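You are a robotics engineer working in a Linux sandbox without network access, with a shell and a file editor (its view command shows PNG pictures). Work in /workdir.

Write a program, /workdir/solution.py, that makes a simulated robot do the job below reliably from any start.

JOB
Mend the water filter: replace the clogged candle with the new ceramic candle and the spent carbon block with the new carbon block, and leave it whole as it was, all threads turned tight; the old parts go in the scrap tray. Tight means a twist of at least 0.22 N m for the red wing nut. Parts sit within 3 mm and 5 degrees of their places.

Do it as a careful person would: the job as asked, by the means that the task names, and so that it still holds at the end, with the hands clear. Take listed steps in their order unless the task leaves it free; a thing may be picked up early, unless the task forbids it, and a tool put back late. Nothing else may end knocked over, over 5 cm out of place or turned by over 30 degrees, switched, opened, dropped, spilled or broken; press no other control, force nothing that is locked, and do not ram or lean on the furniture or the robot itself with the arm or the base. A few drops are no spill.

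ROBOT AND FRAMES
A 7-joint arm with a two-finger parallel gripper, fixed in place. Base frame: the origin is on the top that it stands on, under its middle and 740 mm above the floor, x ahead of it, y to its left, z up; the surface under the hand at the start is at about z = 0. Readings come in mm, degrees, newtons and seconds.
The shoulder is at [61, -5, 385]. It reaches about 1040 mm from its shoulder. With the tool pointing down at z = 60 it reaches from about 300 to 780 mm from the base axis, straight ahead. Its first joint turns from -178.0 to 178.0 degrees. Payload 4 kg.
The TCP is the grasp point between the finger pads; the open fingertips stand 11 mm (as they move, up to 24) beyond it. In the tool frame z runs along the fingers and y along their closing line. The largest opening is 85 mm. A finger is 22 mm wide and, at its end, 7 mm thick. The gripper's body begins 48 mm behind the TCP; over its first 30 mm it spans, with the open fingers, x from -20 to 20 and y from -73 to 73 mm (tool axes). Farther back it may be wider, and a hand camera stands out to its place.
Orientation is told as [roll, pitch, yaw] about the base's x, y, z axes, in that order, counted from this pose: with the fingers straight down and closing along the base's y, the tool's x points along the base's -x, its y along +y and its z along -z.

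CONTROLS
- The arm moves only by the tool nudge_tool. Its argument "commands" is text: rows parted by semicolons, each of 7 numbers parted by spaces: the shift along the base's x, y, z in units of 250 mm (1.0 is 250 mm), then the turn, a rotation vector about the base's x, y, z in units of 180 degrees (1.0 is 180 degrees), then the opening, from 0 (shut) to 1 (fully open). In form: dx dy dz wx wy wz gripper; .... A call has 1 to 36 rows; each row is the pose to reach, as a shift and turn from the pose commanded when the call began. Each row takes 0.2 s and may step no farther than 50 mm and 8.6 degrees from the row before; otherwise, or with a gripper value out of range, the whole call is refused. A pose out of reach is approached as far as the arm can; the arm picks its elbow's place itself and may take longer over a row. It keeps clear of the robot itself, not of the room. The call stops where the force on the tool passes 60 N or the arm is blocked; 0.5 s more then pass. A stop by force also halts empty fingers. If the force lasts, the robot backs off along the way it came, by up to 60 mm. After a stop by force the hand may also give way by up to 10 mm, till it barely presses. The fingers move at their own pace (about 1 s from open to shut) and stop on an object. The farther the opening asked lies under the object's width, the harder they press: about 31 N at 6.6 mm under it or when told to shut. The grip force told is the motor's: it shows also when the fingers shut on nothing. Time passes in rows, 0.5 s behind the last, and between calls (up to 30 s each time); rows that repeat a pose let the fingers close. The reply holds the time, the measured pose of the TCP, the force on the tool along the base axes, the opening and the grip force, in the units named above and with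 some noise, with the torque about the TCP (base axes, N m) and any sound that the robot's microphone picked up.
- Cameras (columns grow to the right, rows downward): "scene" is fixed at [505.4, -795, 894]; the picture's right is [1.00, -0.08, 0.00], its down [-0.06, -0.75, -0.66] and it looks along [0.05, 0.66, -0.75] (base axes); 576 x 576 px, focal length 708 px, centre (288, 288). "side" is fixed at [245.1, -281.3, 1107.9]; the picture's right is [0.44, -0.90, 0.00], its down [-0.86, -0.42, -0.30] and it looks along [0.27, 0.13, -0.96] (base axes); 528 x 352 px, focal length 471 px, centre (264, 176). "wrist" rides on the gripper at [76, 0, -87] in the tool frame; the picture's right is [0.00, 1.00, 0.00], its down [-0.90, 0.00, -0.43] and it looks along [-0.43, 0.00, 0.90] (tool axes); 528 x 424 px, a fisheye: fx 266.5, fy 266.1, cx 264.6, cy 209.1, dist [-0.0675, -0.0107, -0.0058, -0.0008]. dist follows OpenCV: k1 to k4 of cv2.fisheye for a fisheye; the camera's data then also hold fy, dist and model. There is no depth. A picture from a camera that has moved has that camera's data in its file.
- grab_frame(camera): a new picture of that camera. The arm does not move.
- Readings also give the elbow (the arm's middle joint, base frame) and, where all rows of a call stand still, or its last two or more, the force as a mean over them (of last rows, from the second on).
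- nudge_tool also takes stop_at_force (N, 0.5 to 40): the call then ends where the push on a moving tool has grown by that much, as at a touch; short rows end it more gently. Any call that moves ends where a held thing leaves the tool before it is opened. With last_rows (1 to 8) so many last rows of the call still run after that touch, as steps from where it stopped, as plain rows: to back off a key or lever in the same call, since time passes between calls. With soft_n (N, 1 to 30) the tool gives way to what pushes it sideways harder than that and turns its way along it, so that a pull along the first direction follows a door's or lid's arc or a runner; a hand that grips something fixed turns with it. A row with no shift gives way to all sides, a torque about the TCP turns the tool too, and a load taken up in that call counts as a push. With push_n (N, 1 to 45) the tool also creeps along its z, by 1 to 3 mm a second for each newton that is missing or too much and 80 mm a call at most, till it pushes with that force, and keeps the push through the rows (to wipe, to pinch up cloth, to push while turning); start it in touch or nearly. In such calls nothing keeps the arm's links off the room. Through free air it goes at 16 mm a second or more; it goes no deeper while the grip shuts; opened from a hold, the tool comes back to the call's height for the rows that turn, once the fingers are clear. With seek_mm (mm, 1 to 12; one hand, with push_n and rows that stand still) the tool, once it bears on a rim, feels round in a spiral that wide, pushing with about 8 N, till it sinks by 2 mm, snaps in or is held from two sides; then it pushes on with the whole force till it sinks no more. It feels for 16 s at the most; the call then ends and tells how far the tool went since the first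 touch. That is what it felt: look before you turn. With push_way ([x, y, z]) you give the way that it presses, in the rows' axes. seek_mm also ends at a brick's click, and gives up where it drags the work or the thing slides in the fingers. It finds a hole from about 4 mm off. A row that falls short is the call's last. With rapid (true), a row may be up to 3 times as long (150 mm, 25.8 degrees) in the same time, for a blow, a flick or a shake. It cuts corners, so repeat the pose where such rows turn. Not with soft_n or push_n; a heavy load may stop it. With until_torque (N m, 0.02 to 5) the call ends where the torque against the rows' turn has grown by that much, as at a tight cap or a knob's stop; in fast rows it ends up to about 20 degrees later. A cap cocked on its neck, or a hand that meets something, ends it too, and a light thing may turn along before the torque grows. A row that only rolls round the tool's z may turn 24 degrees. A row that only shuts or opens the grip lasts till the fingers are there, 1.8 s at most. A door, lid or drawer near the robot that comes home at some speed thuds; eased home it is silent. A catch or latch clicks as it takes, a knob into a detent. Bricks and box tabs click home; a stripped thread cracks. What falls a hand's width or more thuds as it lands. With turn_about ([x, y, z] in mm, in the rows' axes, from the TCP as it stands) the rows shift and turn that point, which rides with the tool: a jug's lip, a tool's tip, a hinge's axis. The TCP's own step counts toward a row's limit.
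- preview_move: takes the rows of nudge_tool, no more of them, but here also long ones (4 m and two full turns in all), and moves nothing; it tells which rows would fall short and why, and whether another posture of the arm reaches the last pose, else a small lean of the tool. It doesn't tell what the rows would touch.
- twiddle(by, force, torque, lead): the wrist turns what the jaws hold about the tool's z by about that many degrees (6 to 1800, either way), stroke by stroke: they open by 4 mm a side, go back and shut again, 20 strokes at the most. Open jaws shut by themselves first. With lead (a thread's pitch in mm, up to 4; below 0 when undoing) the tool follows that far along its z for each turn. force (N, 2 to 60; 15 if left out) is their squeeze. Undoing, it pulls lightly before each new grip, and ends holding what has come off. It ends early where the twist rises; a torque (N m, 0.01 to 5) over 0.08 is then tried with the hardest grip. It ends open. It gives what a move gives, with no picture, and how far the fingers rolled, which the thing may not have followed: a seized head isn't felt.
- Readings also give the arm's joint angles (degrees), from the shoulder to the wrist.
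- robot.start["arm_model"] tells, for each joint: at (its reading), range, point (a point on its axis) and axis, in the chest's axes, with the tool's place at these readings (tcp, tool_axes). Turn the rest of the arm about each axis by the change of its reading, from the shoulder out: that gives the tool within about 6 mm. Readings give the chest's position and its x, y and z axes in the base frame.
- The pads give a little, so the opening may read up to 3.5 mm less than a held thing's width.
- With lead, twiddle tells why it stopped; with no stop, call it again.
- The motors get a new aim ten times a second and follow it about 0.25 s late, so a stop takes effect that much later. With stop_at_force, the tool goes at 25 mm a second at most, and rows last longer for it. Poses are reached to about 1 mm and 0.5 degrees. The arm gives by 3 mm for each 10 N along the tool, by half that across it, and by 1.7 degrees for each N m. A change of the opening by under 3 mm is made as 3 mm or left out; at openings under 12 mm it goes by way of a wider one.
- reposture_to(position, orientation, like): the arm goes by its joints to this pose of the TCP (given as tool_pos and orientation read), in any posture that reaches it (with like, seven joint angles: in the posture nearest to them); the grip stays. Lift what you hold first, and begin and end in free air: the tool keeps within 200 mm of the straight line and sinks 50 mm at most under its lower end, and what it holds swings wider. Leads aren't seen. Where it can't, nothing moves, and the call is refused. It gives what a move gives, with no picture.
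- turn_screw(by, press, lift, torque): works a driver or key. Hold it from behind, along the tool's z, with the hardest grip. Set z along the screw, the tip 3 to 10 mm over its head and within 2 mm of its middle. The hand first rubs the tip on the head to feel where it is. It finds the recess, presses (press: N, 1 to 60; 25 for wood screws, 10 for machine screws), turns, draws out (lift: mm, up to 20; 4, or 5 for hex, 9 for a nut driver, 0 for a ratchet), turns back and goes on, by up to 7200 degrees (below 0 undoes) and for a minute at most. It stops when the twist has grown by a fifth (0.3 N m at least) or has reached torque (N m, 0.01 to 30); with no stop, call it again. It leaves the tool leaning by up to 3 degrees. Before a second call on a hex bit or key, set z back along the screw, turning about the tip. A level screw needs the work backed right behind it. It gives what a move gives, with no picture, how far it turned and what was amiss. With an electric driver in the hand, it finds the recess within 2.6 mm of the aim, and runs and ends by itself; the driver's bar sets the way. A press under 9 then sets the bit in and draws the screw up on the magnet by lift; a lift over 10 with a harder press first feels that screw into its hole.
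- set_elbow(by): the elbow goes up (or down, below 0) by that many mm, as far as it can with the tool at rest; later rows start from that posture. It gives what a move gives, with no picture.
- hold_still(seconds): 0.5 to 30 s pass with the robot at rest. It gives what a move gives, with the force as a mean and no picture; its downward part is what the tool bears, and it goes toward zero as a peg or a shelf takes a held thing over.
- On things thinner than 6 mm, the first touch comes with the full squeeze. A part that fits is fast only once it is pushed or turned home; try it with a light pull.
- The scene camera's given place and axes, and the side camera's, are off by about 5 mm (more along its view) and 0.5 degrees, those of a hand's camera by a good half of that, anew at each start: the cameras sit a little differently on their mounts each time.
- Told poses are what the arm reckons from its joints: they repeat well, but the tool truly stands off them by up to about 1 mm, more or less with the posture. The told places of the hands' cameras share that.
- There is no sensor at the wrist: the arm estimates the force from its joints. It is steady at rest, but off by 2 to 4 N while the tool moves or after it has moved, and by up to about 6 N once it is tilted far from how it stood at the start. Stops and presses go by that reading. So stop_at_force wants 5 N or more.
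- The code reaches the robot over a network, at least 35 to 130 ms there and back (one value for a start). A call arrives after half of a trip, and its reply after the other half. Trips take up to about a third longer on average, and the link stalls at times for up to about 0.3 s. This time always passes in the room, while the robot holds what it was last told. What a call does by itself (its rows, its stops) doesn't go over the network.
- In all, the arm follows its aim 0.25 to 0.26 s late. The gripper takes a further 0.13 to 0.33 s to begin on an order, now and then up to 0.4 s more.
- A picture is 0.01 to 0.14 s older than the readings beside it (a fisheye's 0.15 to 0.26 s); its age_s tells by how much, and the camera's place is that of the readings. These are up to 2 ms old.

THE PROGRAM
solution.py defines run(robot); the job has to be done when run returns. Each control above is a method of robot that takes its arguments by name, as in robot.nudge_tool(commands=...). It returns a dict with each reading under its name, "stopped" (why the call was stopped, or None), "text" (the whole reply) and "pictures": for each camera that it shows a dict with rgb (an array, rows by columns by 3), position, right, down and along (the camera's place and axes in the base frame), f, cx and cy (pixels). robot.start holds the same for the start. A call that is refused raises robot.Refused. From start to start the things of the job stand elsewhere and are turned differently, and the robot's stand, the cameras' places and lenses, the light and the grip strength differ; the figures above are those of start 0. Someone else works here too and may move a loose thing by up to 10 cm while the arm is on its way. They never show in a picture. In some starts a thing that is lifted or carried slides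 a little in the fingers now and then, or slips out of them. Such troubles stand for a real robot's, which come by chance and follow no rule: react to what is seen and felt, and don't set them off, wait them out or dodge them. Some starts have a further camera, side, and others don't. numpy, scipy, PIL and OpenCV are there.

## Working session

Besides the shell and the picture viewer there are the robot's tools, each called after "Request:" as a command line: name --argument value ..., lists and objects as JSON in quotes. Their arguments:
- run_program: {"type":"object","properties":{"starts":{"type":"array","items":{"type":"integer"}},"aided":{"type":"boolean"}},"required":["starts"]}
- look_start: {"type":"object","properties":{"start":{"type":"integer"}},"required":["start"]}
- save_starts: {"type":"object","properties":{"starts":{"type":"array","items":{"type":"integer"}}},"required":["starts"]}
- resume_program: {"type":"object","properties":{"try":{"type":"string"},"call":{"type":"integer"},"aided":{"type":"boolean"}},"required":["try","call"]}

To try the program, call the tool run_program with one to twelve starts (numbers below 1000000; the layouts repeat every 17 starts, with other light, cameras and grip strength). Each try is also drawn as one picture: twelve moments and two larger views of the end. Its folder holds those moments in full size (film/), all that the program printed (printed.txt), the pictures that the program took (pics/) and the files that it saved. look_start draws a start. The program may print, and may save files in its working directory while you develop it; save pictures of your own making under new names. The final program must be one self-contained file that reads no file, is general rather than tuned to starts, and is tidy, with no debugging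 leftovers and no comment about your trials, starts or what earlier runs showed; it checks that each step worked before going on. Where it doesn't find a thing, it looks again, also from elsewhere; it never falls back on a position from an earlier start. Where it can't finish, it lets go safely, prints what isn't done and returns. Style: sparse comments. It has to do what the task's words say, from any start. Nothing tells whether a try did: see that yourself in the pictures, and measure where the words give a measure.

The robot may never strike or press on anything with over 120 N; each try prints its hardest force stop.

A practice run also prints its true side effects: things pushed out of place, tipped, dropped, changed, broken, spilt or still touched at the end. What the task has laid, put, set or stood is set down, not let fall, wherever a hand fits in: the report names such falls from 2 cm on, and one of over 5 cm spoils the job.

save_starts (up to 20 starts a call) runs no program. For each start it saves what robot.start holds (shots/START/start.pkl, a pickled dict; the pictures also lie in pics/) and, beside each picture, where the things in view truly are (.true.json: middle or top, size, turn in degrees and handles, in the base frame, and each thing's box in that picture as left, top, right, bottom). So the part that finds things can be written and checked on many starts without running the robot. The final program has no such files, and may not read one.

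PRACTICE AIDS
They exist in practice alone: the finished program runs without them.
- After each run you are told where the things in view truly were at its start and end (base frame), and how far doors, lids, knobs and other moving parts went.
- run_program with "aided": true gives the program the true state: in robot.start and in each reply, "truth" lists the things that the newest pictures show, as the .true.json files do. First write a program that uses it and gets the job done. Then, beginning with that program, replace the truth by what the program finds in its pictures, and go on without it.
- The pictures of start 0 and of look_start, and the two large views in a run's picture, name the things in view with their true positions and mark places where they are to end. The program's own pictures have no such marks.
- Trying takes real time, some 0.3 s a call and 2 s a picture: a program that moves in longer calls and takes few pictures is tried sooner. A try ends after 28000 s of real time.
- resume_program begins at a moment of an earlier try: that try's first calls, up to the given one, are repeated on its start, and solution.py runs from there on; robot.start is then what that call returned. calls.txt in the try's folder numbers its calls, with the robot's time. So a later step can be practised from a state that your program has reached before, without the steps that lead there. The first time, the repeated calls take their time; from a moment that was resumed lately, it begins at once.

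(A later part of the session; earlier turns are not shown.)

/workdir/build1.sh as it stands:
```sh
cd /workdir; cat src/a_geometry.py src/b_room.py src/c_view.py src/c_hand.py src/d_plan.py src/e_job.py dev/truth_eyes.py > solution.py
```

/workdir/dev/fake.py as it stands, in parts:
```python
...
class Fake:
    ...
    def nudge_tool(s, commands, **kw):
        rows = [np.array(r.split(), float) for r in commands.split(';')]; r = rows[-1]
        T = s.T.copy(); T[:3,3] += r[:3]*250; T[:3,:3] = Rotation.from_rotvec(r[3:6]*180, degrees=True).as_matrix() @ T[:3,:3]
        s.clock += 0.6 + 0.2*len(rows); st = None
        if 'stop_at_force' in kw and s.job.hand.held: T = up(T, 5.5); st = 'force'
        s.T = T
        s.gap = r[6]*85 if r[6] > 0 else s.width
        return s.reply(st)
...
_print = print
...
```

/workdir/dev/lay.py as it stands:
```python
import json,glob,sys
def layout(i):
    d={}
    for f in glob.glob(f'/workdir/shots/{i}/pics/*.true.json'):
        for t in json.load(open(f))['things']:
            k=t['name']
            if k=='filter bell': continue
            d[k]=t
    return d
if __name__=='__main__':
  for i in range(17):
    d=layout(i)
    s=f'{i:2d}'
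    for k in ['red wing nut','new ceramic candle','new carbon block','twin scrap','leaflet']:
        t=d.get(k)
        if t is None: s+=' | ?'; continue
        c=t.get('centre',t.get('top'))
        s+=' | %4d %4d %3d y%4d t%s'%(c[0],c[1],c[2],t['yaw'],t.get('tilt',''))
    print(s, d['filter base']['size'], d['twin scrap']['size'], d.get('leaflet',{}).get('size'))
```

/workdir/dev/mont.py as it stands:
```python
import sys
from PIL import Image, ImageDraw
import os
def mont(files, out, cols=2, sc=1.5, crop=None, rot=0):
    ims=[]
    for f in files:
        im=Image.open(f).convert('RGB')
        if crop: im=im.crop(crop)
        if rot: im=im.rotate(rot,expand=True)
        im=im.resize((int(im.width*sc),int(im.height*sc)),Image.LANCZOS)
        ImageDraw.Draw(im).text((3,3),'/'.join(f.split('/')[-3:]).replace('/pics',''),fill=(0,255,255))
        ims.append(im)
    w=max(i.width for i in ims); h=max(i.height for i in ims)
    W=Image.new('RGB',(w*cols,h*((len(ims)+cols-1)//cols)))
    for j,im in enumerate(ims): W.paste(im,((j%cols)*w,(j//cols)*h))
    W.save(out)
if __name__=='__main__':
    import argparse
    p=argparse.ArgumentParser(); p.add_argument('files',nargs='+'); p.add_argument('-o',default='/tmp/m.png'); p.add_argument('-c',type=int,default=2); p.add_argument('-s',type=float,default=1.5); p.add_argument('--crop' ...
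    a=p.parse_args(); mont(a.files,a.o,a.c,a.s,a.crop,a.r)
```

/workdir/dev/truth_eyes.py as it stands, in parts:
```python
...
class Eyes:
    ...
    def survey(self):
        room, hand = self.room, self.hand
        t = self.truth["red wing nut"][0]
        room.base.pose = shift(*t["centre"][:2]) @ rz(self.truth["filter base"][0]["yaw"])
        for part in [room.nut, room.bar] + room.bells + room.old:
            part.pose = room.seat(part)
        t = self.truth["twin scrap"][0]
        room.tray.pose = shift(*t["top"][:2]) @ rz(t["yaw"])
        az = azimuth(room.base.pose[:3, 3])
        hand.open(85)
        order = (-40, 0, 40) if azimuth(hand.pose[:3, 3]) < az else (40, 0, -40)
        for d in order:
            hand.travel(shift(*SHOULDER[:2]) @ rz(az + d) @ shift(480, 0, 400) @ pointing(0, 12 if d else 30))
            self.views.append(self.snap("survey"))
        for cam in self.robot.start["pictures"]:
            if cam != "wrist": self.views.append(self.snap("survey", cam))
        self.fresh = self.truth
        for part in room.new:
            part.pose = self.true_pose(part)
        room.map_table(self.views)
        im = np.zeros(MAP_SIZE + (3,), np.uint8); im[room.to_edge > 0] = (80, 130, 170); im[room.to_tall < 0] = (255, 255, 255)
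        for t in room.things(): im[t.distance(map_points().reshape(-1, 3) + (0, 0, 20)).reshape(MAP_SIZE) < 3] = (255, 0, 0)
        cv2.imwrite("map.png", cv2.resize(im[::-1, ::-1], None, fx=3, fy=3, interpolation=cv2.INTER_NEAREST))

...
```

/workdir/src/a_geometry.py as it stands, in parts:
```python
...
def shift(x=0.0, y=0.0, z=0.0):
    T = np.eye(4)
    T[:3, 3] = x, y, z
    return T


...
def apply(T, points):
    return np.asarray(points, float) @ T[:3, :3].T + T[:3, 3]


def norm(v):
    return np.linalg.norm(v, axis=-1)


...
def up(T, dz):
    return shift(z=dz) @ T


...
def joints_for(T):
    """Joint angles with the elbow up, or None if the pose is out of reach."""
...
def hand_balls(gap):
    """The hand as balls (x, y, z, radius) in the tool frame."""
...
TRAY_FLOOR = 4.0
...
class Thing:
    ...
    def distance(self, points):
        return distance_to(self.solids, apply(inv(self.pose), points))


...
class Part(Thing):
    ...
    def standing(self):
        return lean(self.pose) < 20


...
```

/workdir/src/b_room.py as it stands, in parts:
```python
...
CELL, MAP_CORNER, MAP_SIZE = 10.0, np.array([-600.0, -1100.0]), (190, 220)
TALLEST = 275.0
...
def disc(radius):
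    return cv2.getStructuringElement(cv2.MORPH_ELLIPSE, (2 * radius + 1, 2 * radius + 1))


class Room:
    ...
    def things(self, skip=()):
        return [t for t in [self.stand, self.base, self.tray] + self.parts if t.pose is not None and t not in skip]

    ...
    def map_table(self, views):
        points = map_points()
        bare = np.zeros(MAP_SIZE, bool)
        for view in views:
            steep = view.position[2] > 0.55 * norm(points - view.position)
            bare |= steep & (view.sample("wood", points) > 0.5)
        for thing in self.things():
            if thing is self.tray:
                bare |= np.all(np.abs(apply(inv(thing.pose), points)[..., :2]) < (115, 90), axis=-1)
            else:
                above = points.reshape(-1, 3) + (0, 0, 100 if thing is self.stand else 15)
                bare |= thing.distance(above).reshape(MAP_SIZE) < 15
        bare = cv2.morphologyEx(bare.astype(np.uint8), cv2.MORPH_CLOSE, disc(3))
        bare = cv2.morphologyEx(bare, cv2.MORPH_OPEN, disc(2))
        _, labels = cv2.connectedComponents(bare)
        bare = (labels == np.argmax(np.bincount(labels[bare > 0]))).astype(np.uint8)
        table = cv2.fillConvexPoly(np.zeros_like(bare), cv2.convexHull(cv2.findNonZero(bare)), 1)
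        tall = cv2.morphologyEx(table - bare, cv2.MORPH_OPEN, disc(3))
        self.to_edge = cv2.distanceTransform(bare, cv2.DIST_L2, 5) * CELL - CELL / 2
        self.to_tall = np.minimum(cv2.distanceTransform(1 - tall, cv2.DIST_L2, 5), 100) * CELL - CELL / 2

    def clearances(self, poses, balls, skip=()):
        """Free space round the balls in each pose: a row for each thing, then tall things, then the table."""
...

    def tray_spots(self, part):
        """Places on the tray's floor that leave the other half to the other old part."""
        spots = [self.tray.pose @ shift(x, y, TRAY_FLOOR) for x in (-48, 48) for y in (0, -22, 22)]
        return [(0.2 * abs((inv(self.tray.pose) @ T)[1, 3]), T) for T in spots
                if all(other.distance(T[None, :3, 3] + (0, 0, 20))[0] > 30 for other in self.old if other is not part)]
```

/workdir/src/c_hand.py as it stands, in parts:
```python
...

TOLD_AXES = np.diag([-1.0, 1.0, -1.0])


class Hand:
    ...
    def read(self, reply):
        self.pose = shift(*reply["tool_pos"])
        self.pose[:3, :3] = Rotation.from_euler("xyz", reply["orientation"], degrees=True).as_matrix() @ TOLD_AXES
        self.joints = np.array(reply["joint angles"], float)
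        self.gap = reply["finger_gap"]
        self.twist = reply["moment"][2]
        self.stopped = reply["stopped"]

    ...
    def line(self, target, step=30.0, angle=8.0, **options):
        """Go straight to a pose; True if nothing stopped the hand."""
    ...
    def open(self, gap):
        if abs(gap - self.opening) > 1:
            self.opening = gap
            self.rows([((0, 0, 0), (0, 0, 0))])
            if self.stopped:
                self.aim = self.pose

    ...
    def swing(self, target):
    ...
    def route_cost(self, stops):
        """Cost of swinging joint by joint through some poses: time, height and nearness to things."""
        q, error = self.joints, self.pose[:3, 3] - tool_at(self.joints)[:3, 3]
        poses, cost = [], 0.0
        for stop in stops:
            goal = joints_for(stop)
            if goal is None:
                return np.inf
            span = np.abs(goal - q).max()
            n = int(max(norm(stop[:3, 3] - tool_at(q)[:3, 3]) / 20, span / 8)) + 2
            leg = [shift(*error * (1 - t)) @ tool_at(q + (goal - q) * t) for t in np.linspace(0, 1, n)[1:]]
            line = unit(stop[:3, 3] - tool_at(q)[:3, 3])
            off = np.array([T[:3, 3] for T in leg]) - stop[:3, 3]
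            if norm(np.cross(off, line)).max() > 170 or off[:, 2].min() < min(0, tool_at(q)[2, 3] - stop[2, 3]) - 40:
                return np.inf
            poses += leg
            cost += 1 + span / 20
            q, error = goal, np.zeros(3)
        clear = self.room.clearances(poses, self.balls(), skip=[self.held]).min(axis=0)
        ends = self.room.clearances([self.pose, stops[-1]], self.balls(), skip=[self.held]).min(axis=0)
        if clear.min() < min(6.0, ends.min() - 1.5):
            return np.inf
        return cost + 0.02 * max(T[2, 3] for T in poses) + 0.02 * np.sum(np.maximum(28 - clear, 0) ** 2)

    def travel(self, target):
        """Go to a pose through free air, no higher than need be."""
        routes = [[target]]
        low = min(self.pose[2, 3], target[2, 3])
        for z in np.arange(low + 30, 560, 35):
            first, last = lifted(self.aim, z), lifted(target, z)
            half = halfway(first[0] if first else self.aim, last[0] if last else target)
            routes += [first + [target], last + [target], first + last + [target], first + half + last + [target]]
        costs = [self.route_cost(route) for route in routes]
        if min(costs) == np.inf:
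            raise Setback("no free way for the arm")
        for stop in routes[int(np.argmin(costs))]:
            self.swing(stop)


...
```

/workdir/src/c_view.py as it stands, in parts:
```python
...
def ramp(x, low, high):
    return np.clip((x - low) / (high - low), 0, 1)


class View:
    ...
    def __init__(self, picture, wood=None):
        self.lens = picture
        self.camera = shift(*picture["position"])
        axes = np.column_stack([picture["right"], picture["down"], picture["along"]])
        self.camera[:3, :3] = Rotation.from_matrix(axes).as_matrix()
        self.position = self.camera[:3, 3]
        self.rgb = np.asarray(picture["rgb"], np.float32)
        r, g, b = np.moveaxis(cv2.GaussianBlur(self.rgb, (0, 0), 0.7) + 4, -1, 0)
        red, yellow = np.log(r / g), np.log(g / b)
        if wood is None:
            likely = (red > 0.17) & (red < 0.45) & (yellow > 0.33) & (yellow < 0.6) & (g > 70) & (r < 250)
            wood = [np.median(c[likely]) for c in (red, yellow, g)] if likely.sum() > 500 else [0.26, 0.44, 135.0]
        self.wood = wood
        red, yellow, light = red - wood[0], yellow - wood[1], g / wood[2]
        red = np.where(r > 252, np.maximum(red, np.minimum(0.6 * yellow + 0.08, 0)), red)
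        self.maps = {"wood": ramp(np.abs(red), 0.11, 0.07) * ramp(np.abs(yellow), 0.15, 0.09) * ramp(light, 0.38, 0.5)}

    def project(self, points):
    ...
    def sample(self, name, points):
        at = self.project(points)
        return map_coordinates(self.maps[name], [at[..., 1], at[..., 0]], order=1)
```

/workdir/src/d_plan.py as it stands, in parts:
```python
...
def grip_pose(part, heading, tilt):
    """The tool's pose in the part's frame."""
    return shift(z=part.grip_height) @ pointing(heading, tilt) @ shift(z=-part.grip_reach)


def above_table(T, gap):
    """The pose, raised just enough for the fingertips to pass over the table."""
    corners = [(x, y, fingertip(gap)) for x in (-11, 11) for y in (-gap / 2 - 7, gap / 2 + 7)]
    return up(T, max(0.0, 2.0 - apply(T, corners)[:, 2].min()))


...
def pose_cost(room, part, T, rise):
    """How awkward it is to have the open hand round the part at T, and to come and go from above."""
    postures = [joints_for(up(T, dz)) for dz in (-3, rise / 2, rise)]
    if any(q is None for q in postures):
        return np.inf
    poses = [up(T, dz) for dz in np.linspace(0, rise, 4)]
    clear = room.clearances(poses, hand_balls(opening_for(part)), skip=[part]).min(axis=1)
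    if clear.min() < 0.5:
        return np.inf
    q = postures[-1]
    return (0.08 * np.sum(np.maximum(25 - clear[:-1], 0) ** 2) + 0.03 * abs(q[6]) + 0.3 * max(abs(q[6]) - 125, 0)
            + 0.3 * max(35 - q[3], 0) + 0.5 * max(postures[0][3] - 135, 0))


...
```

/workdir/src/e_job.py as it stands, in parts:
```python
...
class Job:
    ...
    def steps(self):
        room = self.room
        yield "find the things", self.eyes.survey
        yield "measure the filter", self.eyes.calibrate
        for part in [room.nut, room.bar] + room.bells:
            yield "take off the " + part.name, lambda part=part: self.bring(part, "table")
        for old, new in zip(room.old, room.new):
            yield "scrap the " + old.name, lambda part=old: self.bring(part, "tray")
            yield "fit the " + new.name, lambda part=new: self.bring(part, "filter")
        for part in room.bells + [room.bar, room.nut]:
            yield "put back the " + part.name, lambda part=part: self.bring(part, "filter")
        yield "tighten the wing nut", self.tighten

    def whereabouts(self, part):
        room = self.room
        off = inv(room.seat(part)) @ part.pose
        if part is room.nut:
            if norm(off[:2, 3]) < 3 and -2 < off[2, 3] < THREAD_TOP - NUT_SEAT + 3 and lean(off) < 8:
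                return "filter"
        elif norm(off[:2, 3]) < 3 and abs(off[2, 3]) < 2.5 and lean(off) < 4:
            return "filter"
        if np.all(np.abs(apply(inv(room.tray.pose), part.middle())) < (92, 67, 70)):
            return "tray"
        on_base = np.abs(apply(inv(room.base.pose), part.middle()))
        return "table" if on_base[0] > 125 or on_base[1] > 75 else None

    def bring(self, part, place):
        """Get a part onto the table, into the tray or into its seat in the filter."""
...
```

```bash
cd /workdir; python3 - <<'E'
import re
p='src/c_hand.py'; s=open(p).read()
s=s.replace("return cost + 0.02 * max(T[2, 3] for T in poses) + 0.02 * np.sum(np.maximum(28 - clear, 0) ** 2)",
 "height_cost = (0.05 if self.held else 0.005) * max(T[2, 3] for T in poses)\n        return cost + height_cost + 0.03 * np.sum(np.maximum(22 - clear, 0) ** 2)")
open(p,'w').write(s)
p='src/b_room.py'; s=open(p).read()
i=s.index("    def tray_spots")
s=s[:i]+'''    def tray_spots(self, part):
        """Free places on the tray's floor, with their costs."""
        others = [t for t in self.old if t is not part]
        spots = [(0.1 * abs(abs(x) - 45) + 0.15 * abs(y), self.tray.pose @ shift(x, y, TRAY_FLOOR))
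                 for x in (-45, 45, -60, 60, -15, 15) for y in (0, -28, 28)]
        return [(cost, T) for cost, T in spots if all(t.distance(T[None, :3, 3] + (0, 0, 20))[0] > 42 for t in others)]
'''
open(p,'w').write(s)
E
sh build1.sh; python3 dev/fake.py 1 2 3 4 5 6 7 8 9 10 11 12 13 14 15 16 2>&1 | awk '/==|Stop|Setb|sim|Error|File/ || !/lean   0/' | cut -c1-150
```

```text
== layout 1
Stopped: no free way for the arm. Not done: find the things; measure the filter; take off the wing nut; take off the clamp bar; take off the candle's 
Traceback (most recent call last):
  File "/workdir/dev/fake.py", line 55, in <module>
    os.replace('map.png', f'map{n}.png')
    ~~~~~~~~~~^^^^^^^^^^^^^^^^^^^^^^^^^^
FileNotFoundError: [Errno 2] No such file or directory: 'map.png' -> 'map1.png'
```

```bash
cd /workdir; python3 - <<'E'
p='src/c_hand.py'; s=open(p).read()
s=s.replace("""        routes = [[target]]
        low = min(self.pose[2, 3], target[2, 3])
""","""        routes = [[target]]
        low = min(self.pose[2, 3], target[2, 3])
        if low > ABOVE_ALL and not self.held:
            return self.swing(target)
""")
s=s.replace("TOLD_AXES = np.diag([-1.0, 1.0, -1.0])\n","TOLD_AXES = np.diag([-1.0, 1.0, -1.0])\nABOVE_ALL = TALLEST + 100\n")
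open(p,'w').write(s)
p='dev/truth_eyes.py'; s=open(p).read()
s=s.replace("        hand.open(85)\n","        hand.open(85)\n        if hand.pose[2, 3] < 390: hand.line(up(hand.aim, 400 - hand.pose[2, 3]))\n")
open(p,'w').write(s)
E
sh build1.sh; python3 dev/fake.py 1 2 3 4 5 6 7 8 9 10 11 12 13 14 15 16 2>&1 | awk '/==|Stop|Setb|sim|Error|File/ || !/lean   0/' | cut -c1-150
```

```text
== layout 1
   new candle           -> filter grip at [224.  13.  84.] lean  20 j7   -0 | goal [ 290. -121.   30.] lean 0 | clear 61 / 5
   spent carbon block   -> tray   grip at [ 384. -187.  116.] lean  10 j7   27 | goal [ 647. -336.    4.] lean 0 | clear 17 / 34
   new carbon block     -> filter grip at [238. 229.  86.] lean  10 j7   24 | goal [ 384. -187.   30.] lean 0 | clear 29 / 17
The filter is mended.
   sim 321 s, cpu 8 s
== layout 2
   clogged candle       -> tray   grip at [ 391. -248.  114.] lean  10 j7  -44 | goal [ 689. -378.    4.] lean 0 | clear 24 / 44
Traceback (most recent call last):
  File "/workdir/dev/fake.py", line 54, in <module>
    Job.__init__ = init; _print('== layout', n); _run(r); Job.__init__ = _init
                                                 ~~~~^^^
  File "<string>", line 884, in run
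  File "<string>", line 651, in <lambda>
  File "<string>", line 675, in bring
  File "<string>", line 725, in pick
  File "/workdir/dev/fake.py", line 42, in plan
    T, goal, target = _plan(s, part, place)
                      ~~~~~^^^^^^^^^^^^^^^^
  File "<string>", line 702, in plan
  File "<string>", line 624, in plan_move
TypeError: 'NoneType' object is not subscriptable
```

```bash
cd /workdir; python3 - <<'E'
p='src/d_plan.py'; s=open(p).read()
s=s.replace("""for dz in (-3, rise / 2, rise)]
    if any(q is None for q in postures):
        return np.inf
""","""for dz in (-4, 0, rise / 2, rise)]
    if any(q is None for q in postures) or np.abs(np.diff(postures, axis=0)).max() > 25:
        return np.inf
""")
open(p,'w').write(s)
E
sh build1.sh; python3 dev/fake.py 2 3 4 5 6 7 8 9 10 11 12 13 14 15 16 2>&1 | awk '/==|Stop|Setb|sim|Error|File/ || !/lean   0/' | cut -c1-150
```

```text
== layout 2
   clogged candle       -> tray   grip at [ 391. -248.  114.] lean  10 j7  -44 | goal [ 689. -378.    4.] lean 0 | clear 24 / 44
   new candle           -> filter grip at [294. -97.  84.] lean  10 j7   -6 | goal [ 391. -248.   30.] lean 0 | clear 26 / 16
   spent carbon block   -> tray   grip at [ 493. -300.  116.] lean  20 j7 -144 | goal [ 753. -442.    4.] lean 0 | clear 21 / 24
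The filter is mended.
   sim 328 s, cpu 9 s
== layout 3
   clogged candle       -> tray   grip at [ 564. -153.  114.] lean  20 j7  -24 | goal [ 760. -378.    4.] lean 0 | clear 23 / 46
   spent carbon block   -> tray   grip at [ 656. -221.  116.] lean  32 j7  119 | goal [ 815. -472.    4.] lean 0 | clear 7 / 19
   new carbon block     -> filter grip at [432. 121.  86.] lean  10 j7  -67 | goal [ 656. -221.   30.] lean 0 | clear 27 / 17
The filter is mended.
   sim 328 s, cpu 9 s
== layout 4
   clogged candle       -> tray   grip at [ 463. -148.  114.] lean  10 j7   -4 | goal [ 725. -343.    4.] lean 0 | clear 23 / 46
   spent carbon block   -> tray   grip at [ 507. -252.  116.] lean  20 j7    5 | goal [ 748. -405.    4.] lean 0 | clear 19 / 22
   new carbon block     -> filter grip at [379. -27.  86.] lean  10 j7    3 | goal [ 507. -252.   30.] lean 0 | clear 60 / 17
The filter is mended.
   sim 328 s, cpu 10 s
== layout 5
   clogged candle       -> tray   grip at [ 544. -101.  114.] lean  10 j7   33 | goal [ 725. -343.    4.] lean 0 | clear 24 / 42
   spent carbon block   -> tray   grip at [ 650. -141.  116.] lean  20 j7 -150 | goal [ 789. -407.    4.] lean 0 | clear 21 / 24
   new carbon block     -> filter grip at [ 382. -127.   86.] lean  10 j7   -1 | goal [ 650. -141.   30.] lean 0 | clear 55 / 17
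The filter is mended.
   sim 327 s, cpu 8 s
== layout 6
   new carbon block     -> filter grip at [244.  44.  86.] lean  20 j7    0 | goal [ 435. -142.   30.] lean 0 | clear 60 / 19
The filter is mended.
   sim 326 s, cpu 9 s
== layout 7
   carbon block's bell  -> table  grip at [ 334. -296.  136.] lean  10 j7   22 | goal [ 520. -200.    0.] lean 0 | clear 21 / 43
Stopped: the new candle cannot be reached. Not done: fit the new candle; scrap the spent carbon block; fit the new carbon block; put back the candle's
   sim 154 s, cpu 5 s
== layout 8
   spent carbon block   -> tray   grip at [ 449. -308.  116.] lean  20 j7   16 | goal [ 697. -456.    4.] lean 0 | clear 19 / 19
   new carbon block     -> filter grip at [284.  46.  86.] lean  10 j7   -0 | goal [ 449. -308.   30.] lean 0 | clear 27 / 17
The filter is mended.
   sim 326 s, cpu 8 s
== layout 9
   clogged candle       -> tray   grip at [550. -92. 114.] lean  10 j7   -2 | goal [ 725. -343.    4.] lean 0 | clear 24 / 46
   spent carbon block   -> tray   grip at [ 634. -168.  116.] lean  20 j7   16 | goal [ 748. -405.    4.] lean 0 | clear 19 / 22
   new carbon block     -> filter grip at [269.  73.  86.] lean  10 j7    0 | goal [ 634. -168.   30.] lean 0 | clear 121 / 17
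The filter is mended.
   sim 326 s, cpu 8 s
== layout 10
   new candle           -> table  grip at [ 782. -567.   84.] lean  45 j7  -14 | goal [ 560. -340.    0.] lean 0 | clear 67 / 54
   new carbon block     -> table  grip at [ 893. -419.   86.] lean  45 j7   14 | goal [ 560. -340.    0.] lean 0 | clear 70 / 54
The filter is mended.
   sim 406 s, cpu 10 s
== layout 11
   clogged candle       -> tray   grip at [ 456. -167.  114.] lean  10 j7  -13 | goal [ 689. -378.    4.] lean 0 | clear 24 / 24
   spent carbon block   -> tray   grip at [ 514. -265.  116.] lean  20 j7   12 | goal [ 712. -440.    4.] lean 0 | clear 19 / 22
   new carbon block     -> filter grip at [509.  41.  86.] lean  10 j7  -81 | goal [ 514. -265.   30.] lean 0 | clear 26 / 17
The filter is mended.
   sim 324 s, cpu 9 s
== layout 12
   new candle           -> filter grip at [248.   8.  84.] lean  20 j7   -0 | goal [ 393. -126.   30.] lean 0 | clear 31 / 21
   spent carbon block   -> tray   grip at [ 479. -200.  116.] lean  20 j7   19 | goal [ 683. -442.    4.] lean 0 | clear 19 / 29
   new carbon block     -> filter grip at [210. 106.  86.] lean  20 j7    0 | goal [ 479. -200.   30.] lean 0 | clear 35 / 18
The filter is mended.
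   sim 326 s, cpu 9 s
== layout 13
   new candle           -> table  grip at [154.  56.  84.] lean  32 j7    8 | goal [ 200. -280.    0.] lean 0 | clear 19 / 27
   spent carbon block   -> tray   grip at [ 475. -119.  116.] lean  10 j7   28 | goal [ 647. -407.    4.] lean 0 | clear 17 / 22
   new carbon block     -> filter grip at [306. 103.  86.] lean  20 j7   -3 | goal [ 475. -119.   30.] lean 0 | clear 25 / 18
Setback: no free way for the arm.
Traceback (most recent call last):
  File "<string>", line 675, in bring
  File "<string>", line 728, in pick
  File "<string>", line 520, in travel
Setback: no free way for the arm

During handling of the above exception, another exception occurred:

Traceback (most recent call last):
  File "/workdir/dev/fake.py", line 54, in <module>
    Job.__init__ = init; _print('== layout', n); _run(r); Job.__init__ = _init
                                                 ~~~~^^^
  File "<string>", line 884, in run
  File "<string>", line 651, in <lambda>
  File "<string>", line 679, in bring
  File "<string>", line 689, in recover
  File "<string>", line 1009, in find
AttributeError: 'Fake' object has no attribute 'hold_still'
```

```bash
cd /workdir; python3 dev/mont.py shots/7/pics/000_wrist.png shots/24/pics/000_wrist.png shots/41/pics/000_wrist.png shots/58/pics/000_wrist.png -r 180 -s 1.4 -c 2 -o /tmp/a.png; python3 dev/mont.py /tmp/fake/map{1,2,3,5,7,8,10,12}.png -s 0.6 -c 4 -o /tmp/b.png
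```

```text
(no output)
```

View /tmp/a.png

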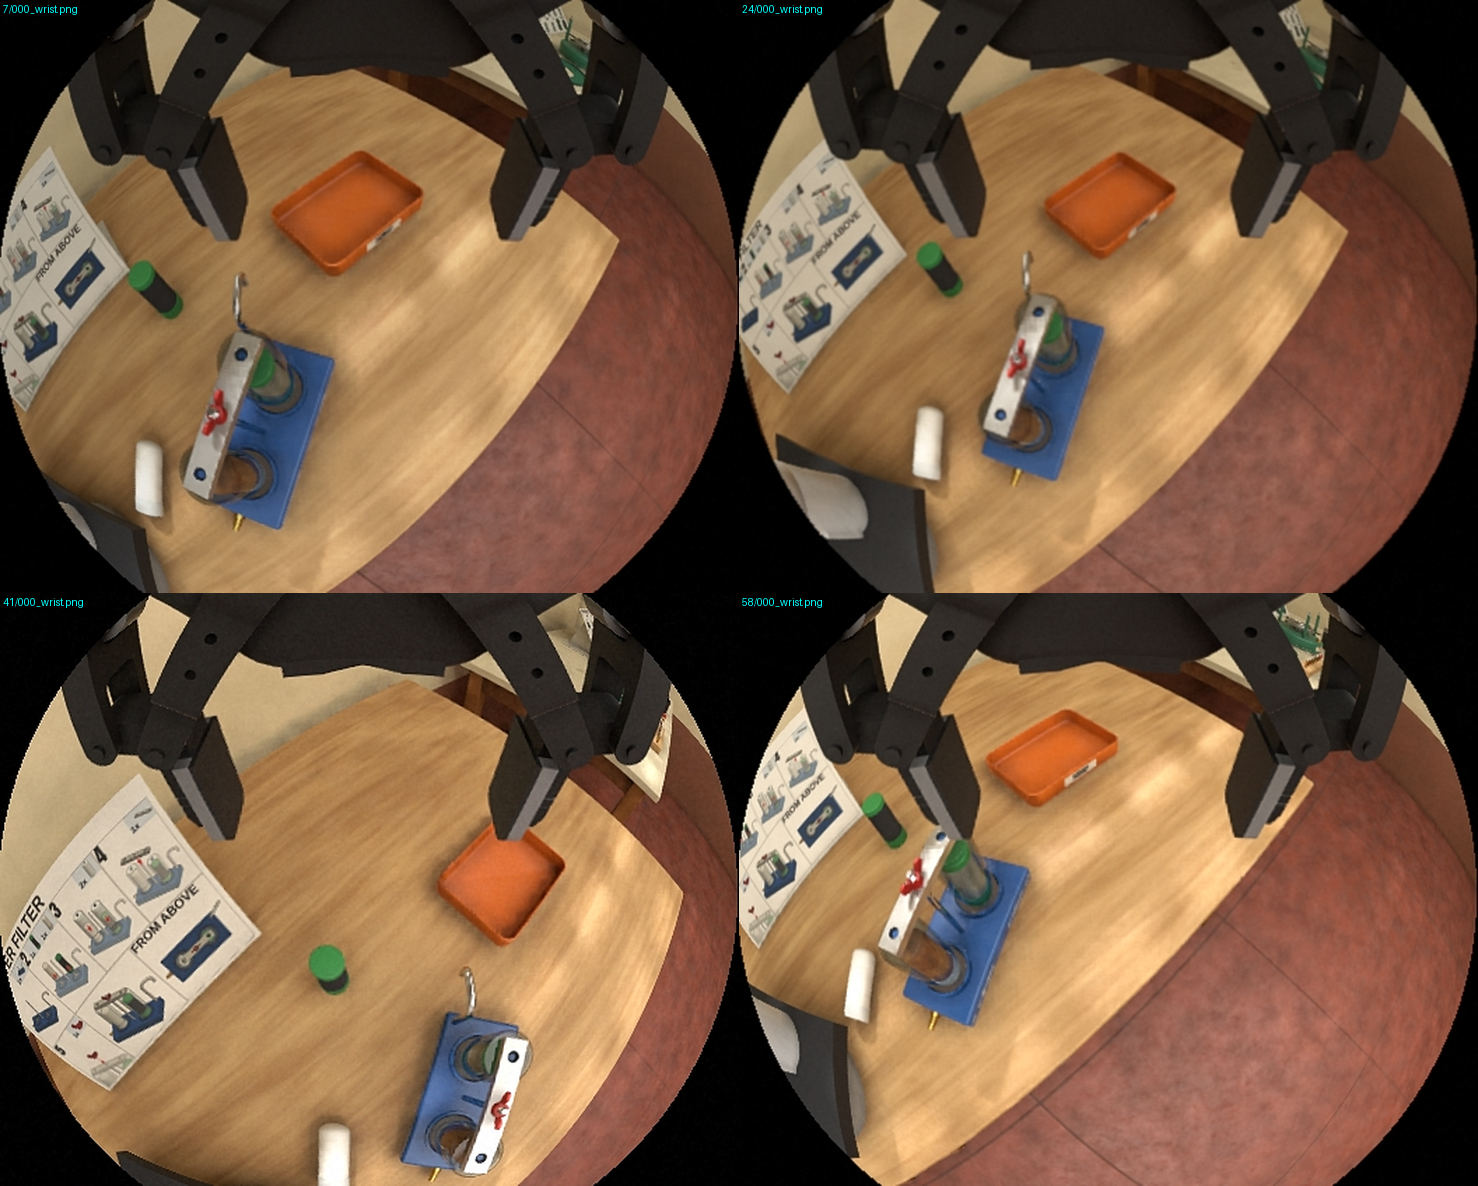

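View /tmp/b.png

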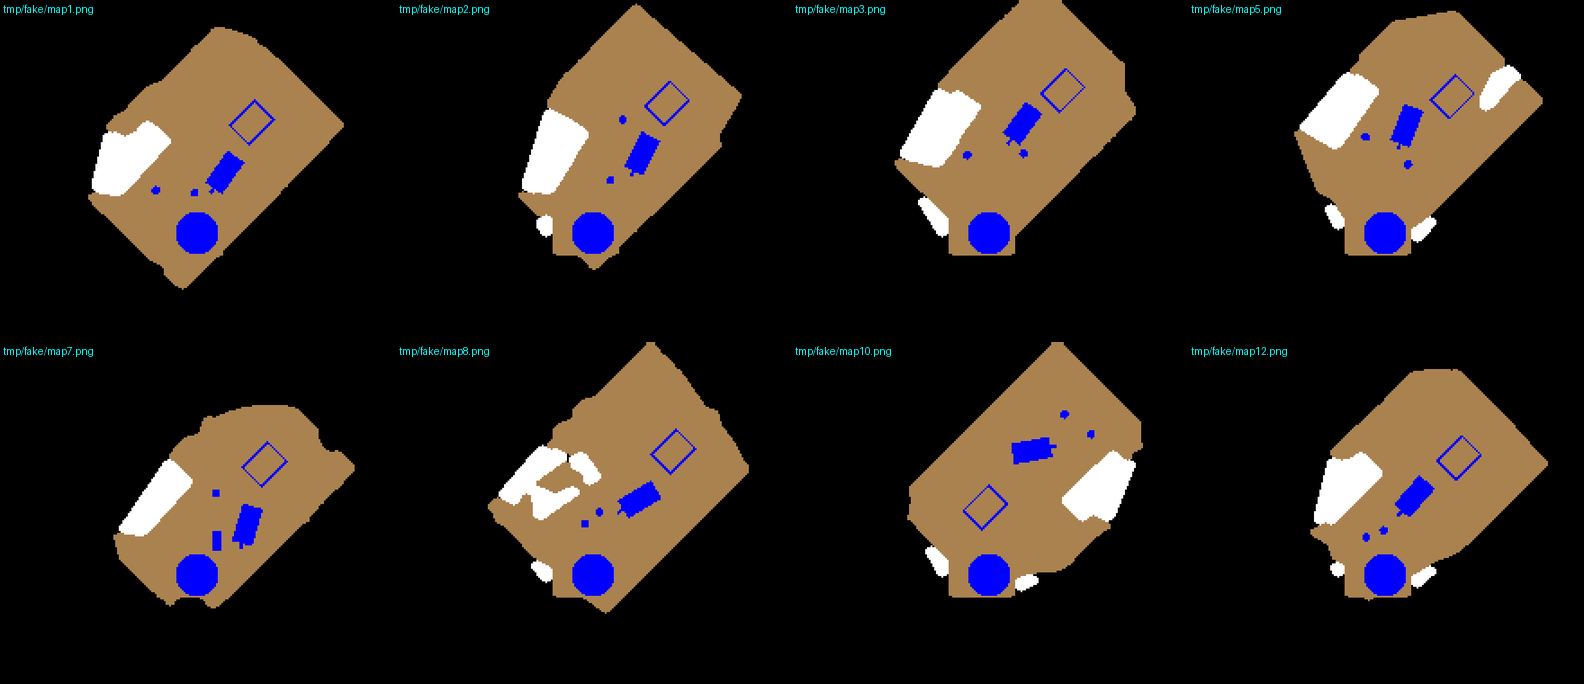

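```bash
cd /workdir; python3 - <<'E'
p='src/b_room.py'; s=open(p).read()
old=s[s.index("        bare = np.zeros(MAP_SIZE, bool)\n"):s.index("        for thing in self.things():\n            if thing is self.tray")]
s=s.replace(old,'''        bare, pale = np.zeros(MAP_SIZE, bool), np.zeros(MAP_SIZE, bool)
        for view in sorted(views, key=lambda view: view.fixed):
            steep = view.position[2] > 0.5 * norm(points - view.position)
            bare |= steep & (view.sample("wood", points) > 0.5) & ~(pale & view.fixed)
            pale |= steep & (view.sample("pale", points) > 0.5) & (not view.fixed)
''')
s=s.replace("tall = cv2.morphologyEx(table - bare, cv2.MORPH_OPEN, disc(3))","tall = cv2.morphologyEx(pale.astype(np.uint8), cv2.MORPH_CLOSE, disc(5)) & (table - bare)\n        tall = cv2.morphologyEx(tall, cv2.MORPH_OPEN, disc(3))")
open(p,'w').write(s)
p='src/c_view.py'; s=open(p).read()
s=s.replace("""        self.maps = {"wood": ramp(np.abs(red), 0.11, 0.07) * ramp(np.abs(yellow), 0.15, 0.09) * ramp(light, 0.38, 0.5)}
""","""        self.maps = {"wood": ramp(np.abs(red), 0.11, 0.07) * ramp(np.abs(yellow), 0.15, 0.09) * ramp(light, 0.38, 0.5),
                     "pale": ramp(red + yellow, -0.12, -0.25) * ramp(red, -0.45, -0.35) * ramp(yellow, -0.65, -0.55) * ramp(light, 0.6, 0.8)}
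""")
s=s.replace("        self.lens = picture\n","        self.lens, self.fixed = picture, \"dist\" not in picture\n")
open(p,'w').write(s)
E
sh build1.sh; cat > /tmp/dbg.py <<'E'
import sys; sys.argv=['x']
exec(open('/workdir/dev/fake.py').read())
r=Fake(7); j=Job(r); r.job=j; j.eyes.survey(); room=j.room; part=room.new[0]
for p in [room.nut,room.bar]+room.bells+room.old[:1]: p.pose=None
_print(part.pose.round(1))
for tilt in (45,-45,57,-57,70,-70,90,-90):
  for h in (0,180):
    w=part.pose@grip_pose(part,h,tilt); T=above_table(w,part.width)
    if T[2,2]<0: _print(tilt,h,T[:3,3].round(),joints_for(T), room.clearances([T],hand_balls(64),[part]).ravel().round(), pose_cost(room,part,T,55))
E
python3 /tmp/dbg.py
```

```text
[[   0.    0.    1.  135.]
 [  -0.    1.   -0. -107.]
 [  -1.    0.    0.   20.]
 [   0.    0.    0.    1.]]
45 0 [ 219. -109.   26.] [-16.55750945  65.61282225   0.         112.40015821  15.05026237
  46.91659103   0.72955393] [ 98.  39. 219. 109.  40.  96.   6.] 0.07351188178046328
-45 180 [ 219. -109.   26.] None [ 96.  39. 248. 109.  51.  96.   6.] inf
57 0 [ 219. -109.   27.] [-18.79149581  59.20309626   0.         123.61995006  19.24579636
  30.3228599   -1.70809967] [ 99.  39. 237. 109.  55. 127.   7.] 0.06433130531605286
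-57 180 [ 219. -109.   27.] None [ 70.  39. 279. 115.  93. 127.   7.] inf
70 0 [ 219. -109.   27.] [-22.6209265   54.91929188   0.         135.60990728  41.8124909
  10.89590138 -20.86736445] [ 81.  38. 262. 109.  77. 166.   7.] 0.25675591751511034
-70 180 [ 219. -109.   27.] [-22.6209265   54.91929188   0.         135.60990728  41.8124909
  10.89590138 159.13263555] [ 42.  38. 297. 123. 118. 177.   7.] inf
90 0 [ 219. -109.   25.] None [ 50.  33. 295. 122. 108. 198.   6.] inf
-90 180 [ 219. -109.   24.] None [  4.  33. 319. 139. 153. 227.   6.] inf
```

```bash
cd /workdir; python3 dev/fake.py 7 | cut -c1-150; python3 - <<'E'
p='/workdir/src/e_job.py'; s=open(p).read()
s=s.replace("""        for part in [room.nut, room.bar] + room.bells:
            yield "take off""","""        for part in room.new:
            yield "stand up the " + part.name, lambda part=part: self.bring(part, "table")
        for part in [room.nut, room.bar] + room.bells:
            yield "take off""")
s=s.replace("""        return "table" if on_base[0] > 125 or on_base[1] > 75 else None""","""        return "table" if part.standing() and (on_base[0] > 115 or on_base[1] > 65) else None""")
open(p,'w').write(s)
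E
sh build1.sh;  python3 dev/fake.py 7 13 14 15 16 2>&1 | cut -c1-150
```

```text
== layout 7
   clamp bar            -> table  grip at [ 279. -280.  183.] lean   0 j7   36 | goal [ 700. -120.    0.] lean 0 | clear 21 / 117
   candle's bell        -> table  grip at [ 224. -264.  136.] lean   0 j7   12 | goal [ 360. -160.    0.] lean 0 | clear 21 / 30
   carbon block's bell  -> table  grip at [ 334. -296.  136.] lean  10 j7   22 | goal [ 520. -200.    0.] lean 0 | clear 21 / 43
   clogged candle       -> tray   grip at [ 224. -264.  114.] lean   0 j7   12 | goal [ 583. -343.    4.] lean 0 | clear 22 / 46
Stopped: the new candle cannot be reached. Not done: fit the new candle; scrap the spent carbon block; fit the new carbon block; put back the candle's
   sim 155 s, cpu 5 s
== layout 7
   new candle           -> table  grip at [ 219. -109.   26.] lean  45 j7    1 | goal [ 420. -480.    0.] lean 0 | clear 39 / 37
Setback: the fingers missed the wing nut.
Traceback (most recent call last):
  File "<string>", line 680, in bring
  File "<string>", line 727, in pick
  File "<string>", line 823, in unscrew
  File "<string>", line 846, in pinch_nut
Setback: the fingers missed the wing nut

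During handling of the above exception, another exception occurred:

Traceback (most recent call last):
  File "/workdir/dev/fake.py", line 54, in <module>
    Job.__init__ = init; _print('== layout', n); _run(r); Job.__init__ = _init
                                                 ~~~~^^^
  File "<string>", line 889, in run
  File "<string>", line 653, in <lambda>
  File "<string>", line 684, in bring
  File "<string>", line 694, in recover
  File "<string>", line 1014, in find
AttributeError: 'Fake' object has no attribute 'hold_still'
```

```bash
cd /workdir; python3 - <<'E'
p='/workdir/dev/fake.py'; s=open(p).read()
s=s.replace("s.gap = r[6]*85 if r[6] > 0 else s.width","s.gap = r[6]*85 if r[6] > 0 else min(s.job.room.parts, key=lambda p: norm(apply(p.pose, [0,0,p.grip_height+p.grip_reach]) - s.T[:3,3])).width")
open(p,'w').write(s)
E
python3 dev/fake.py 7 13 14 15 16 2>&1 | cut -c1-150
```

```text
== layout 7
   new candle           -> table  grip at [ 219. -109.   26.] lean  45 j7    1 | goal [ 420. -480.    0.] lean 0 | clear 39 / 37
   clamp bar            -> table  grip at [ 279. -280.  183.] lean   0 j7   36 | goal [720. -20.   0.] lean 0 | clear 21 / 75
   candle's bell        -> table  grip at [ 224. -264.  136.] lean   0 j7   12 | goal [ 360. -160.    0.] lean 0 | clear 21 / 30
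   carbon block's bell  -> table  grip at [ 334. -296.  136.] lean  10 j7   22 | goal [ 520. -200.    0.] lean 0 | clear 21 / 43
   clogged candle       -> tray   grip at [ 224. -264.  114.] lean   0 j7   12 | goal [ 583. -343.    4.] lean 0 | clear 22 / 46
   new candle           -> filter grip at [ 420. -480.   83.] lean   0 j7   -7 | goal [ 224. -264.   30.] lean 0 | clear 101 / 22
   spent carbon block   -> tray   grip at [ 334. -296.  116.] lean   0 j7 -119 | goal [ 647. -407.    4.] lean 0 | clear 23 / 28
   new carbon block     -> filter grip at [ 454. -105.   86.] lean   0 j7    4 | goal [ 334. -296.   30.] lean 0 | clear 36 / 23
   candle's bell        -> filter grip at [ 360. -160.  106.] lean   0 j7   13 | goal [ 224. -264.   30.] lean 0 | clear 30 / 21
Setback: the candle's bell slipped out.
Traceback (most recent call last):
  File "<string>", line 681, in bring
  File "<string>", line 775, in put
  File "<string>", line 793, in insert
  File "<string>", line 445, in feel
  File "<string>", line 439, in line
  File "<string>", line 417, in settle
  File "<string>", line 424, in lose
Slipped: the candle's bell slipped out

During handling of the above exception, another exception occurred:

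Traceback (most recent call last):
  File "/workdir/dev/fake.py", line 54, in <module>
    Job.__init__ = init; _print('== layout', n); _run(r); Job.__init__ = _init
                                                 ~~~~^^^
  File "<string>", line 889, in run
  File "<string>", line 658, in <lambda>
  File "<string>", line 684, in bring
  File "<string>", line 694, in recover
  File "<string>", line 1014, in find
AttributeError: 'Fake' object has no attribute 'hold_still'
```

```bash
cd /workdir; python3 - <<'E'
p='/workdir/dev/fake.py'; s=open(p).read()
s=s.replace("if r[6] > 0 else min(","if r[6] > 0 else s.job.hand.held.width if s.job.hand.held else min(")
open(p,'w').write(s)
E
python3 dev/fake.py 7 13 14 15 16 2>&1 | awk '/==|Stop|Setb|sim|Error|File/ || !/lean   0/' | cut -c1-150
```

```text
== layout 7
   new candle           -> table  grip at [ 219. -109.   26.] lean  45 j7    1 | goal [ 420. -480.    0.] lean 0 | clear 39 / 37
   carbon block's bell  -> table  grip at [ 334. -296.  136.] lean  10 j7   22 | goal [ 520. -200.    0.] lean 0 | clear 21 / 43
The filter is mended.
   sim 363 s, cpu 10 s
== layout 13
   new candle           -> table  grip at [154.  56.  84.] lean  32 j7    8 | goal [ 200. -280.    0.] lean 0 | clear 19 / 27
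   spent carbon block   -> tray   grip at [ 475. -119.  116.] lean  10 j7   28 | goal [ 647. -407.    4.] lean 0 | clear 17 / 22
The filter is mended.
   sim 354 s, cpu 9 s
== layout 14
   spent carbon block   -> tray   grip at [ 461. -225.  116.] lean  20 j7   15 | goal [ 718. -407.    4.] lean 0 | clear 19 / 29
   new carbon block     -> filter grip at [258. -66.  86.] lean  20 j7    2 | goal [ 461. -225.   30.] lean 0 | clear 25 / 19
The filter is mended.
   sim 323 s, cpu 8 s
== layout 15
   clogged candle       -> tray   grip at [ 131. -247.  114.] lean  10 j7    6 | goal [ 220. -605.    4.] lean 0 | clear 9 / 46
   new candle           -> filter grip at [ 252. -144.   84.] lean  10 j7   -1 | goal [ 131. -247.   30.] lean 0 | clear 55 / 9
   spent carbon block   -> tray   grip at [ 129. -361.  116.] lean  10 j7   22 | goal [ 220. -695.    4.] lean 0 | clear 17 / 22
   new carbon block     -> filter grip at [ 319. -490.   86.] lean  10 j7   -3 | goal [ 129. -361.   30.] lean 0 | clear 49 / 17
The filter is mended.
   sim 323 s, cpu 9 s
== layout 16
   spent carbon block   -> tray   grip at [352. 414. 116.] lean  20 j7 -128 | goal [548. 647.   4.] lean 0 | clear 28 / 27
   new carbon block     -> filter grip at [249. 132.  86.] lean  10 j7    0 | goal [352. 414.  30.] lean 0 | clear 86 / 17
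The filter is mended.
   sim 364 s, cpu 8 s
```

Request:
run_program --starts '[7,10]' --aided true

```text
start 7: the program ran to its end; ended at 65 s after 35 calls; force stops 0; side effects: twin new is still touched; picture: runs/016_start7/film.png
truly, at the start (base frame, mm): filter base middle [289.0, -276.0, 94.0], turned -16.0 degrees; new ceramic candle middle [190.0, -108.0, 20.0], turned -91.0 degrees; filter bell middle [224.0, -264.0, 98.0], turned -16.0 degrees; new carbon block middle [454.0, -105.0, 54.0], turned 19.0 degrees; filter bell middle [333.0, -296.0, 98.0], turned -16.0 degrees; clamp bar middle [279.0, -280.0, 163.0], turned -16.0 degrees; red wing nut middle [279.0, -280.0, 178.0], turned -16.0 degrees; clogged candle middle [224.0, -264.0, 85.0], turned -16.0 degrees; spent carbon block middle [333.0, -296.0, 84.0], turned -16.0 degrees; twin scrap top [615.0, -375.0, 4.0], turned -45.0 degrees
truly, at the end (base frame, mm): filter base middle [289.0, -276.0, 94.0], turned -16.0 degrees; new ceramic candle middle [318.0, -389.0, 248.0], turned -125.0 degrees; filter bell middle [224.0, -264.0, 98.0], turned -16.0 degrees; new carbon block middle [454.0, -105.0, 54.0], turned 19.0 degrees; filter bell middle [333.0, -296.0, 98.0], turned -16.0 degrees; clamp bar middle [279.0, -280.0, 163.0], turned -16.0 degrees; red wing nut middle [279.0, -280.0, 178.0], turned -16.0 degrees; clogged candle middle [224.0, -264.0, 85.0], turned -16.0 degrees; spent carbon block middle [333.0, -296.0, 84.0], turned -16.0 degrees; twin scrap top [615.0, -375.0, 4.0], turned -45.0 degrees; scrap tray middle [615.0, -375.0, 18.0], turned -45.0 degrees
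Step: find the things
Step: measure the filter
Step: stand up the new candle
   check new candle moved 0.0 [190.0, -108.0, 20.0] -91.0 90 t=52 real 45
   check new candle moved 0.0 [190.0, -108.0, 20.0] -91.0 90 t=55 real 48
   held new candle off [ 0.4 -0.2  0.3] tilt 90 expected 90 gap 40.9
Setback: the arm refused a move: it found no way there; nothing moved.
Stopped: holding. Not done: stand up the new candle; stand up the new carbon block; take off the wing nut; take off the clamp bar; take off the candle's bell; take off the carbon block's bell; scrap the clogged candle; fit the new candle; scrap the spent carbon block; fit the new carbon block; put back the candle's bell; put back the carbon block's bell; put back the clamp bar; put back the wing nut; tighten the wing nut.

start 10: the program ran to its end; ended at 327 s after 191 calls; force stops 0; side effects: twin new is still touched; picture: runs/016_start10/film.png
truly, at the start (base frame, mm): filter base middle [684.0, -229.0, 94.0], turned 101.0 degrees; new ceramic candle middle [782.0, -567.0, 55.0], turned -72.0 degrees; filter bell middle [703.0, -292.0, 98.0], turned 101.0 degrees; new carbon block middle [893.0, -419.0, 54.0], turned -97.0 degrees; filter bell middle [681.0, -180.0, 98.0], turned 101.0 degrees; clamp bar middle [692.0, -236.0, 163.0], turned 101.0 degrees; red wing nut middle [692.0, -236.0, 178.0], turned 101.0 degrees; clogged candle middle [703.0, -292.0, 85.0], turned 101.0 degrees; spent carbon block middle [681.0, -180.0, 84.0], turned 101.0 degrees; twin scrap top [375.0, 21.0, 4.0], turned 135.0 degrees
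truly, at the end (base frame, mm): filter base middle [684.0, -229.0, 94.0], turned 101.0 degrees; new ceramic candle middle [782.0, -567.0, 110.0], turned -72.0 degrees; filter bell middle [359.0, -239.0, 68.0], turned 90.0 degrees; new carbon block middle [893.0, -419.0, 54.0], turned -97.0 degrees; filter bell middle [500.0, -140.0, 68.0], turned 105.0 degrees; clamp bar middle [620.0, 40.0, 6.0], turned 135.0 degrees; red wing nut middle [501.0, -240.0, 9.0], turned 147.0 degrees; clogged candle middle [407.0, -11.0, 59.0], turned 104.0 degrees; spent carbon block middle [681.0, -180.0, 84.0], turned 101.0 degrees; twin scrap top [375.0, 21.0, 4.0], turned 135.0 degrees; leaflet middle [502.0, -593.0, 133.0], turned 134.0 degrees
82513042765065 gap 16.4 rose 0.1 [-33.  68. -48.  42.  44.  82.  73.]
   stroke 12.82513042765065 gap 16.4 rose 2.3 [-33.  67. -44.  41.  40.  82.  74.]
   held wing nut off [ 0.1 -0.1  0. ] tilt 0 expected 0 gap 16.4
   held wing nut off [ 0.4 -0.   0.3] tilt 0 expected 0 gap 16.4
   check wing nut moved 0.6 [501.0, -240.0, 9.0] 147.0 0 t=205 real 275
Step: take off the clamp bar
   check clamp bar moved 0.0 [692.0, -236.0, 163.0] 101.0 0 t=212 real 281
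   check clamp bar moved 0.0 [692.0, -236.0, 163.0] 101.0 0 t=215 real 284
   held clamp bar off [0.3 0.3 0.5] tilt 0 expected 0 gap 26.0
   held clamp bar off [ 0.   0.2 -0.6] tilt 0 expected 0 gap 26.0
   check clamp bar moved 1.2 [620.0, 40.0, 6.0] 135.0 0 t=230 real 306
Step: take off the candle's bell
   check candle's bell moved 0.1 [703.0, -292.0, 98.0] 101.0 0 t=236 real 312
   check candle's bell moved 0.0 [703.0, -292.0, 98.0] 101.0 0 t=240 real 315
   held candle's bell off [ 0.1 -0.1 -0.7] tilt 0 expected 0 gap 59.6
   held candle's bell off [-0.4 -0.4 -0.6] tilt 0 expected 0 gap 59.6
   check candle's bell moved 1.0 [359.0, -239.0, 68.0] 90.0 0 t=256 real 337
Step: take off the carbon block's bell
   check carbon block's bell moved 0.1 [681.0, -180.0, 98.0] 101.0 0 t=261 real 341
   check carbon block's bell moved 0.0 [681.0, -180.0, 98.0] 101.0 0 t=264 real 344
   held carbon block's bell off [ 0.5 -0.5  0.1] tilt 0 expected 0 gap 59.2
   held carbon block's bell off [ 0.3 -0.  -0.3] tilt 0 expected 0 gap 59.2
   check carbon block's bell moved 0.5 [500.0, -140.0, 68.0] 105.0 0 t=280 real 365
Step: scrap the clogged candle
   check clogged candle moved 0.1 [703.0, -292.0, 85.0] 101.0 0 t=290 real 373
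   check clogged candle moved 0.0 [703.0, -292.0, 85.0] 101.0 0 t=293 real 376
   held clogged candle off [-0.2  0.1  0.2] tilt 0 expected 0 gap 40.3
   held clogged candle off [ 0.2 -0.1 -0.1] tilt 0 expected 0 gap 40.3
   check clogged candle moved 0.4 [407.0, -11.0, 59.0] 104.0 0 t=312 real 399
Step: fit the new candle
   check new candle moved 0.0 [782.0, -567.0, 55.0] -72.0 0 t=320 real 405
   check new candle moved 0.0 [782.0, -567.0, 55.0] -72.0 0 t=323 real 408
   held new candle off [0.4 0.5 0.1] tilt 0 expected 0 gap 40.3
Setback: no free way for the arm.
Stopped: holding. Not done: fit the new candle; scrap the spent carbon block; fit the new carbon block; put back the candle's bell; put back the carbon block's bell; put back the clamp bar; put back the wing nut; tighten the wing nut.
```

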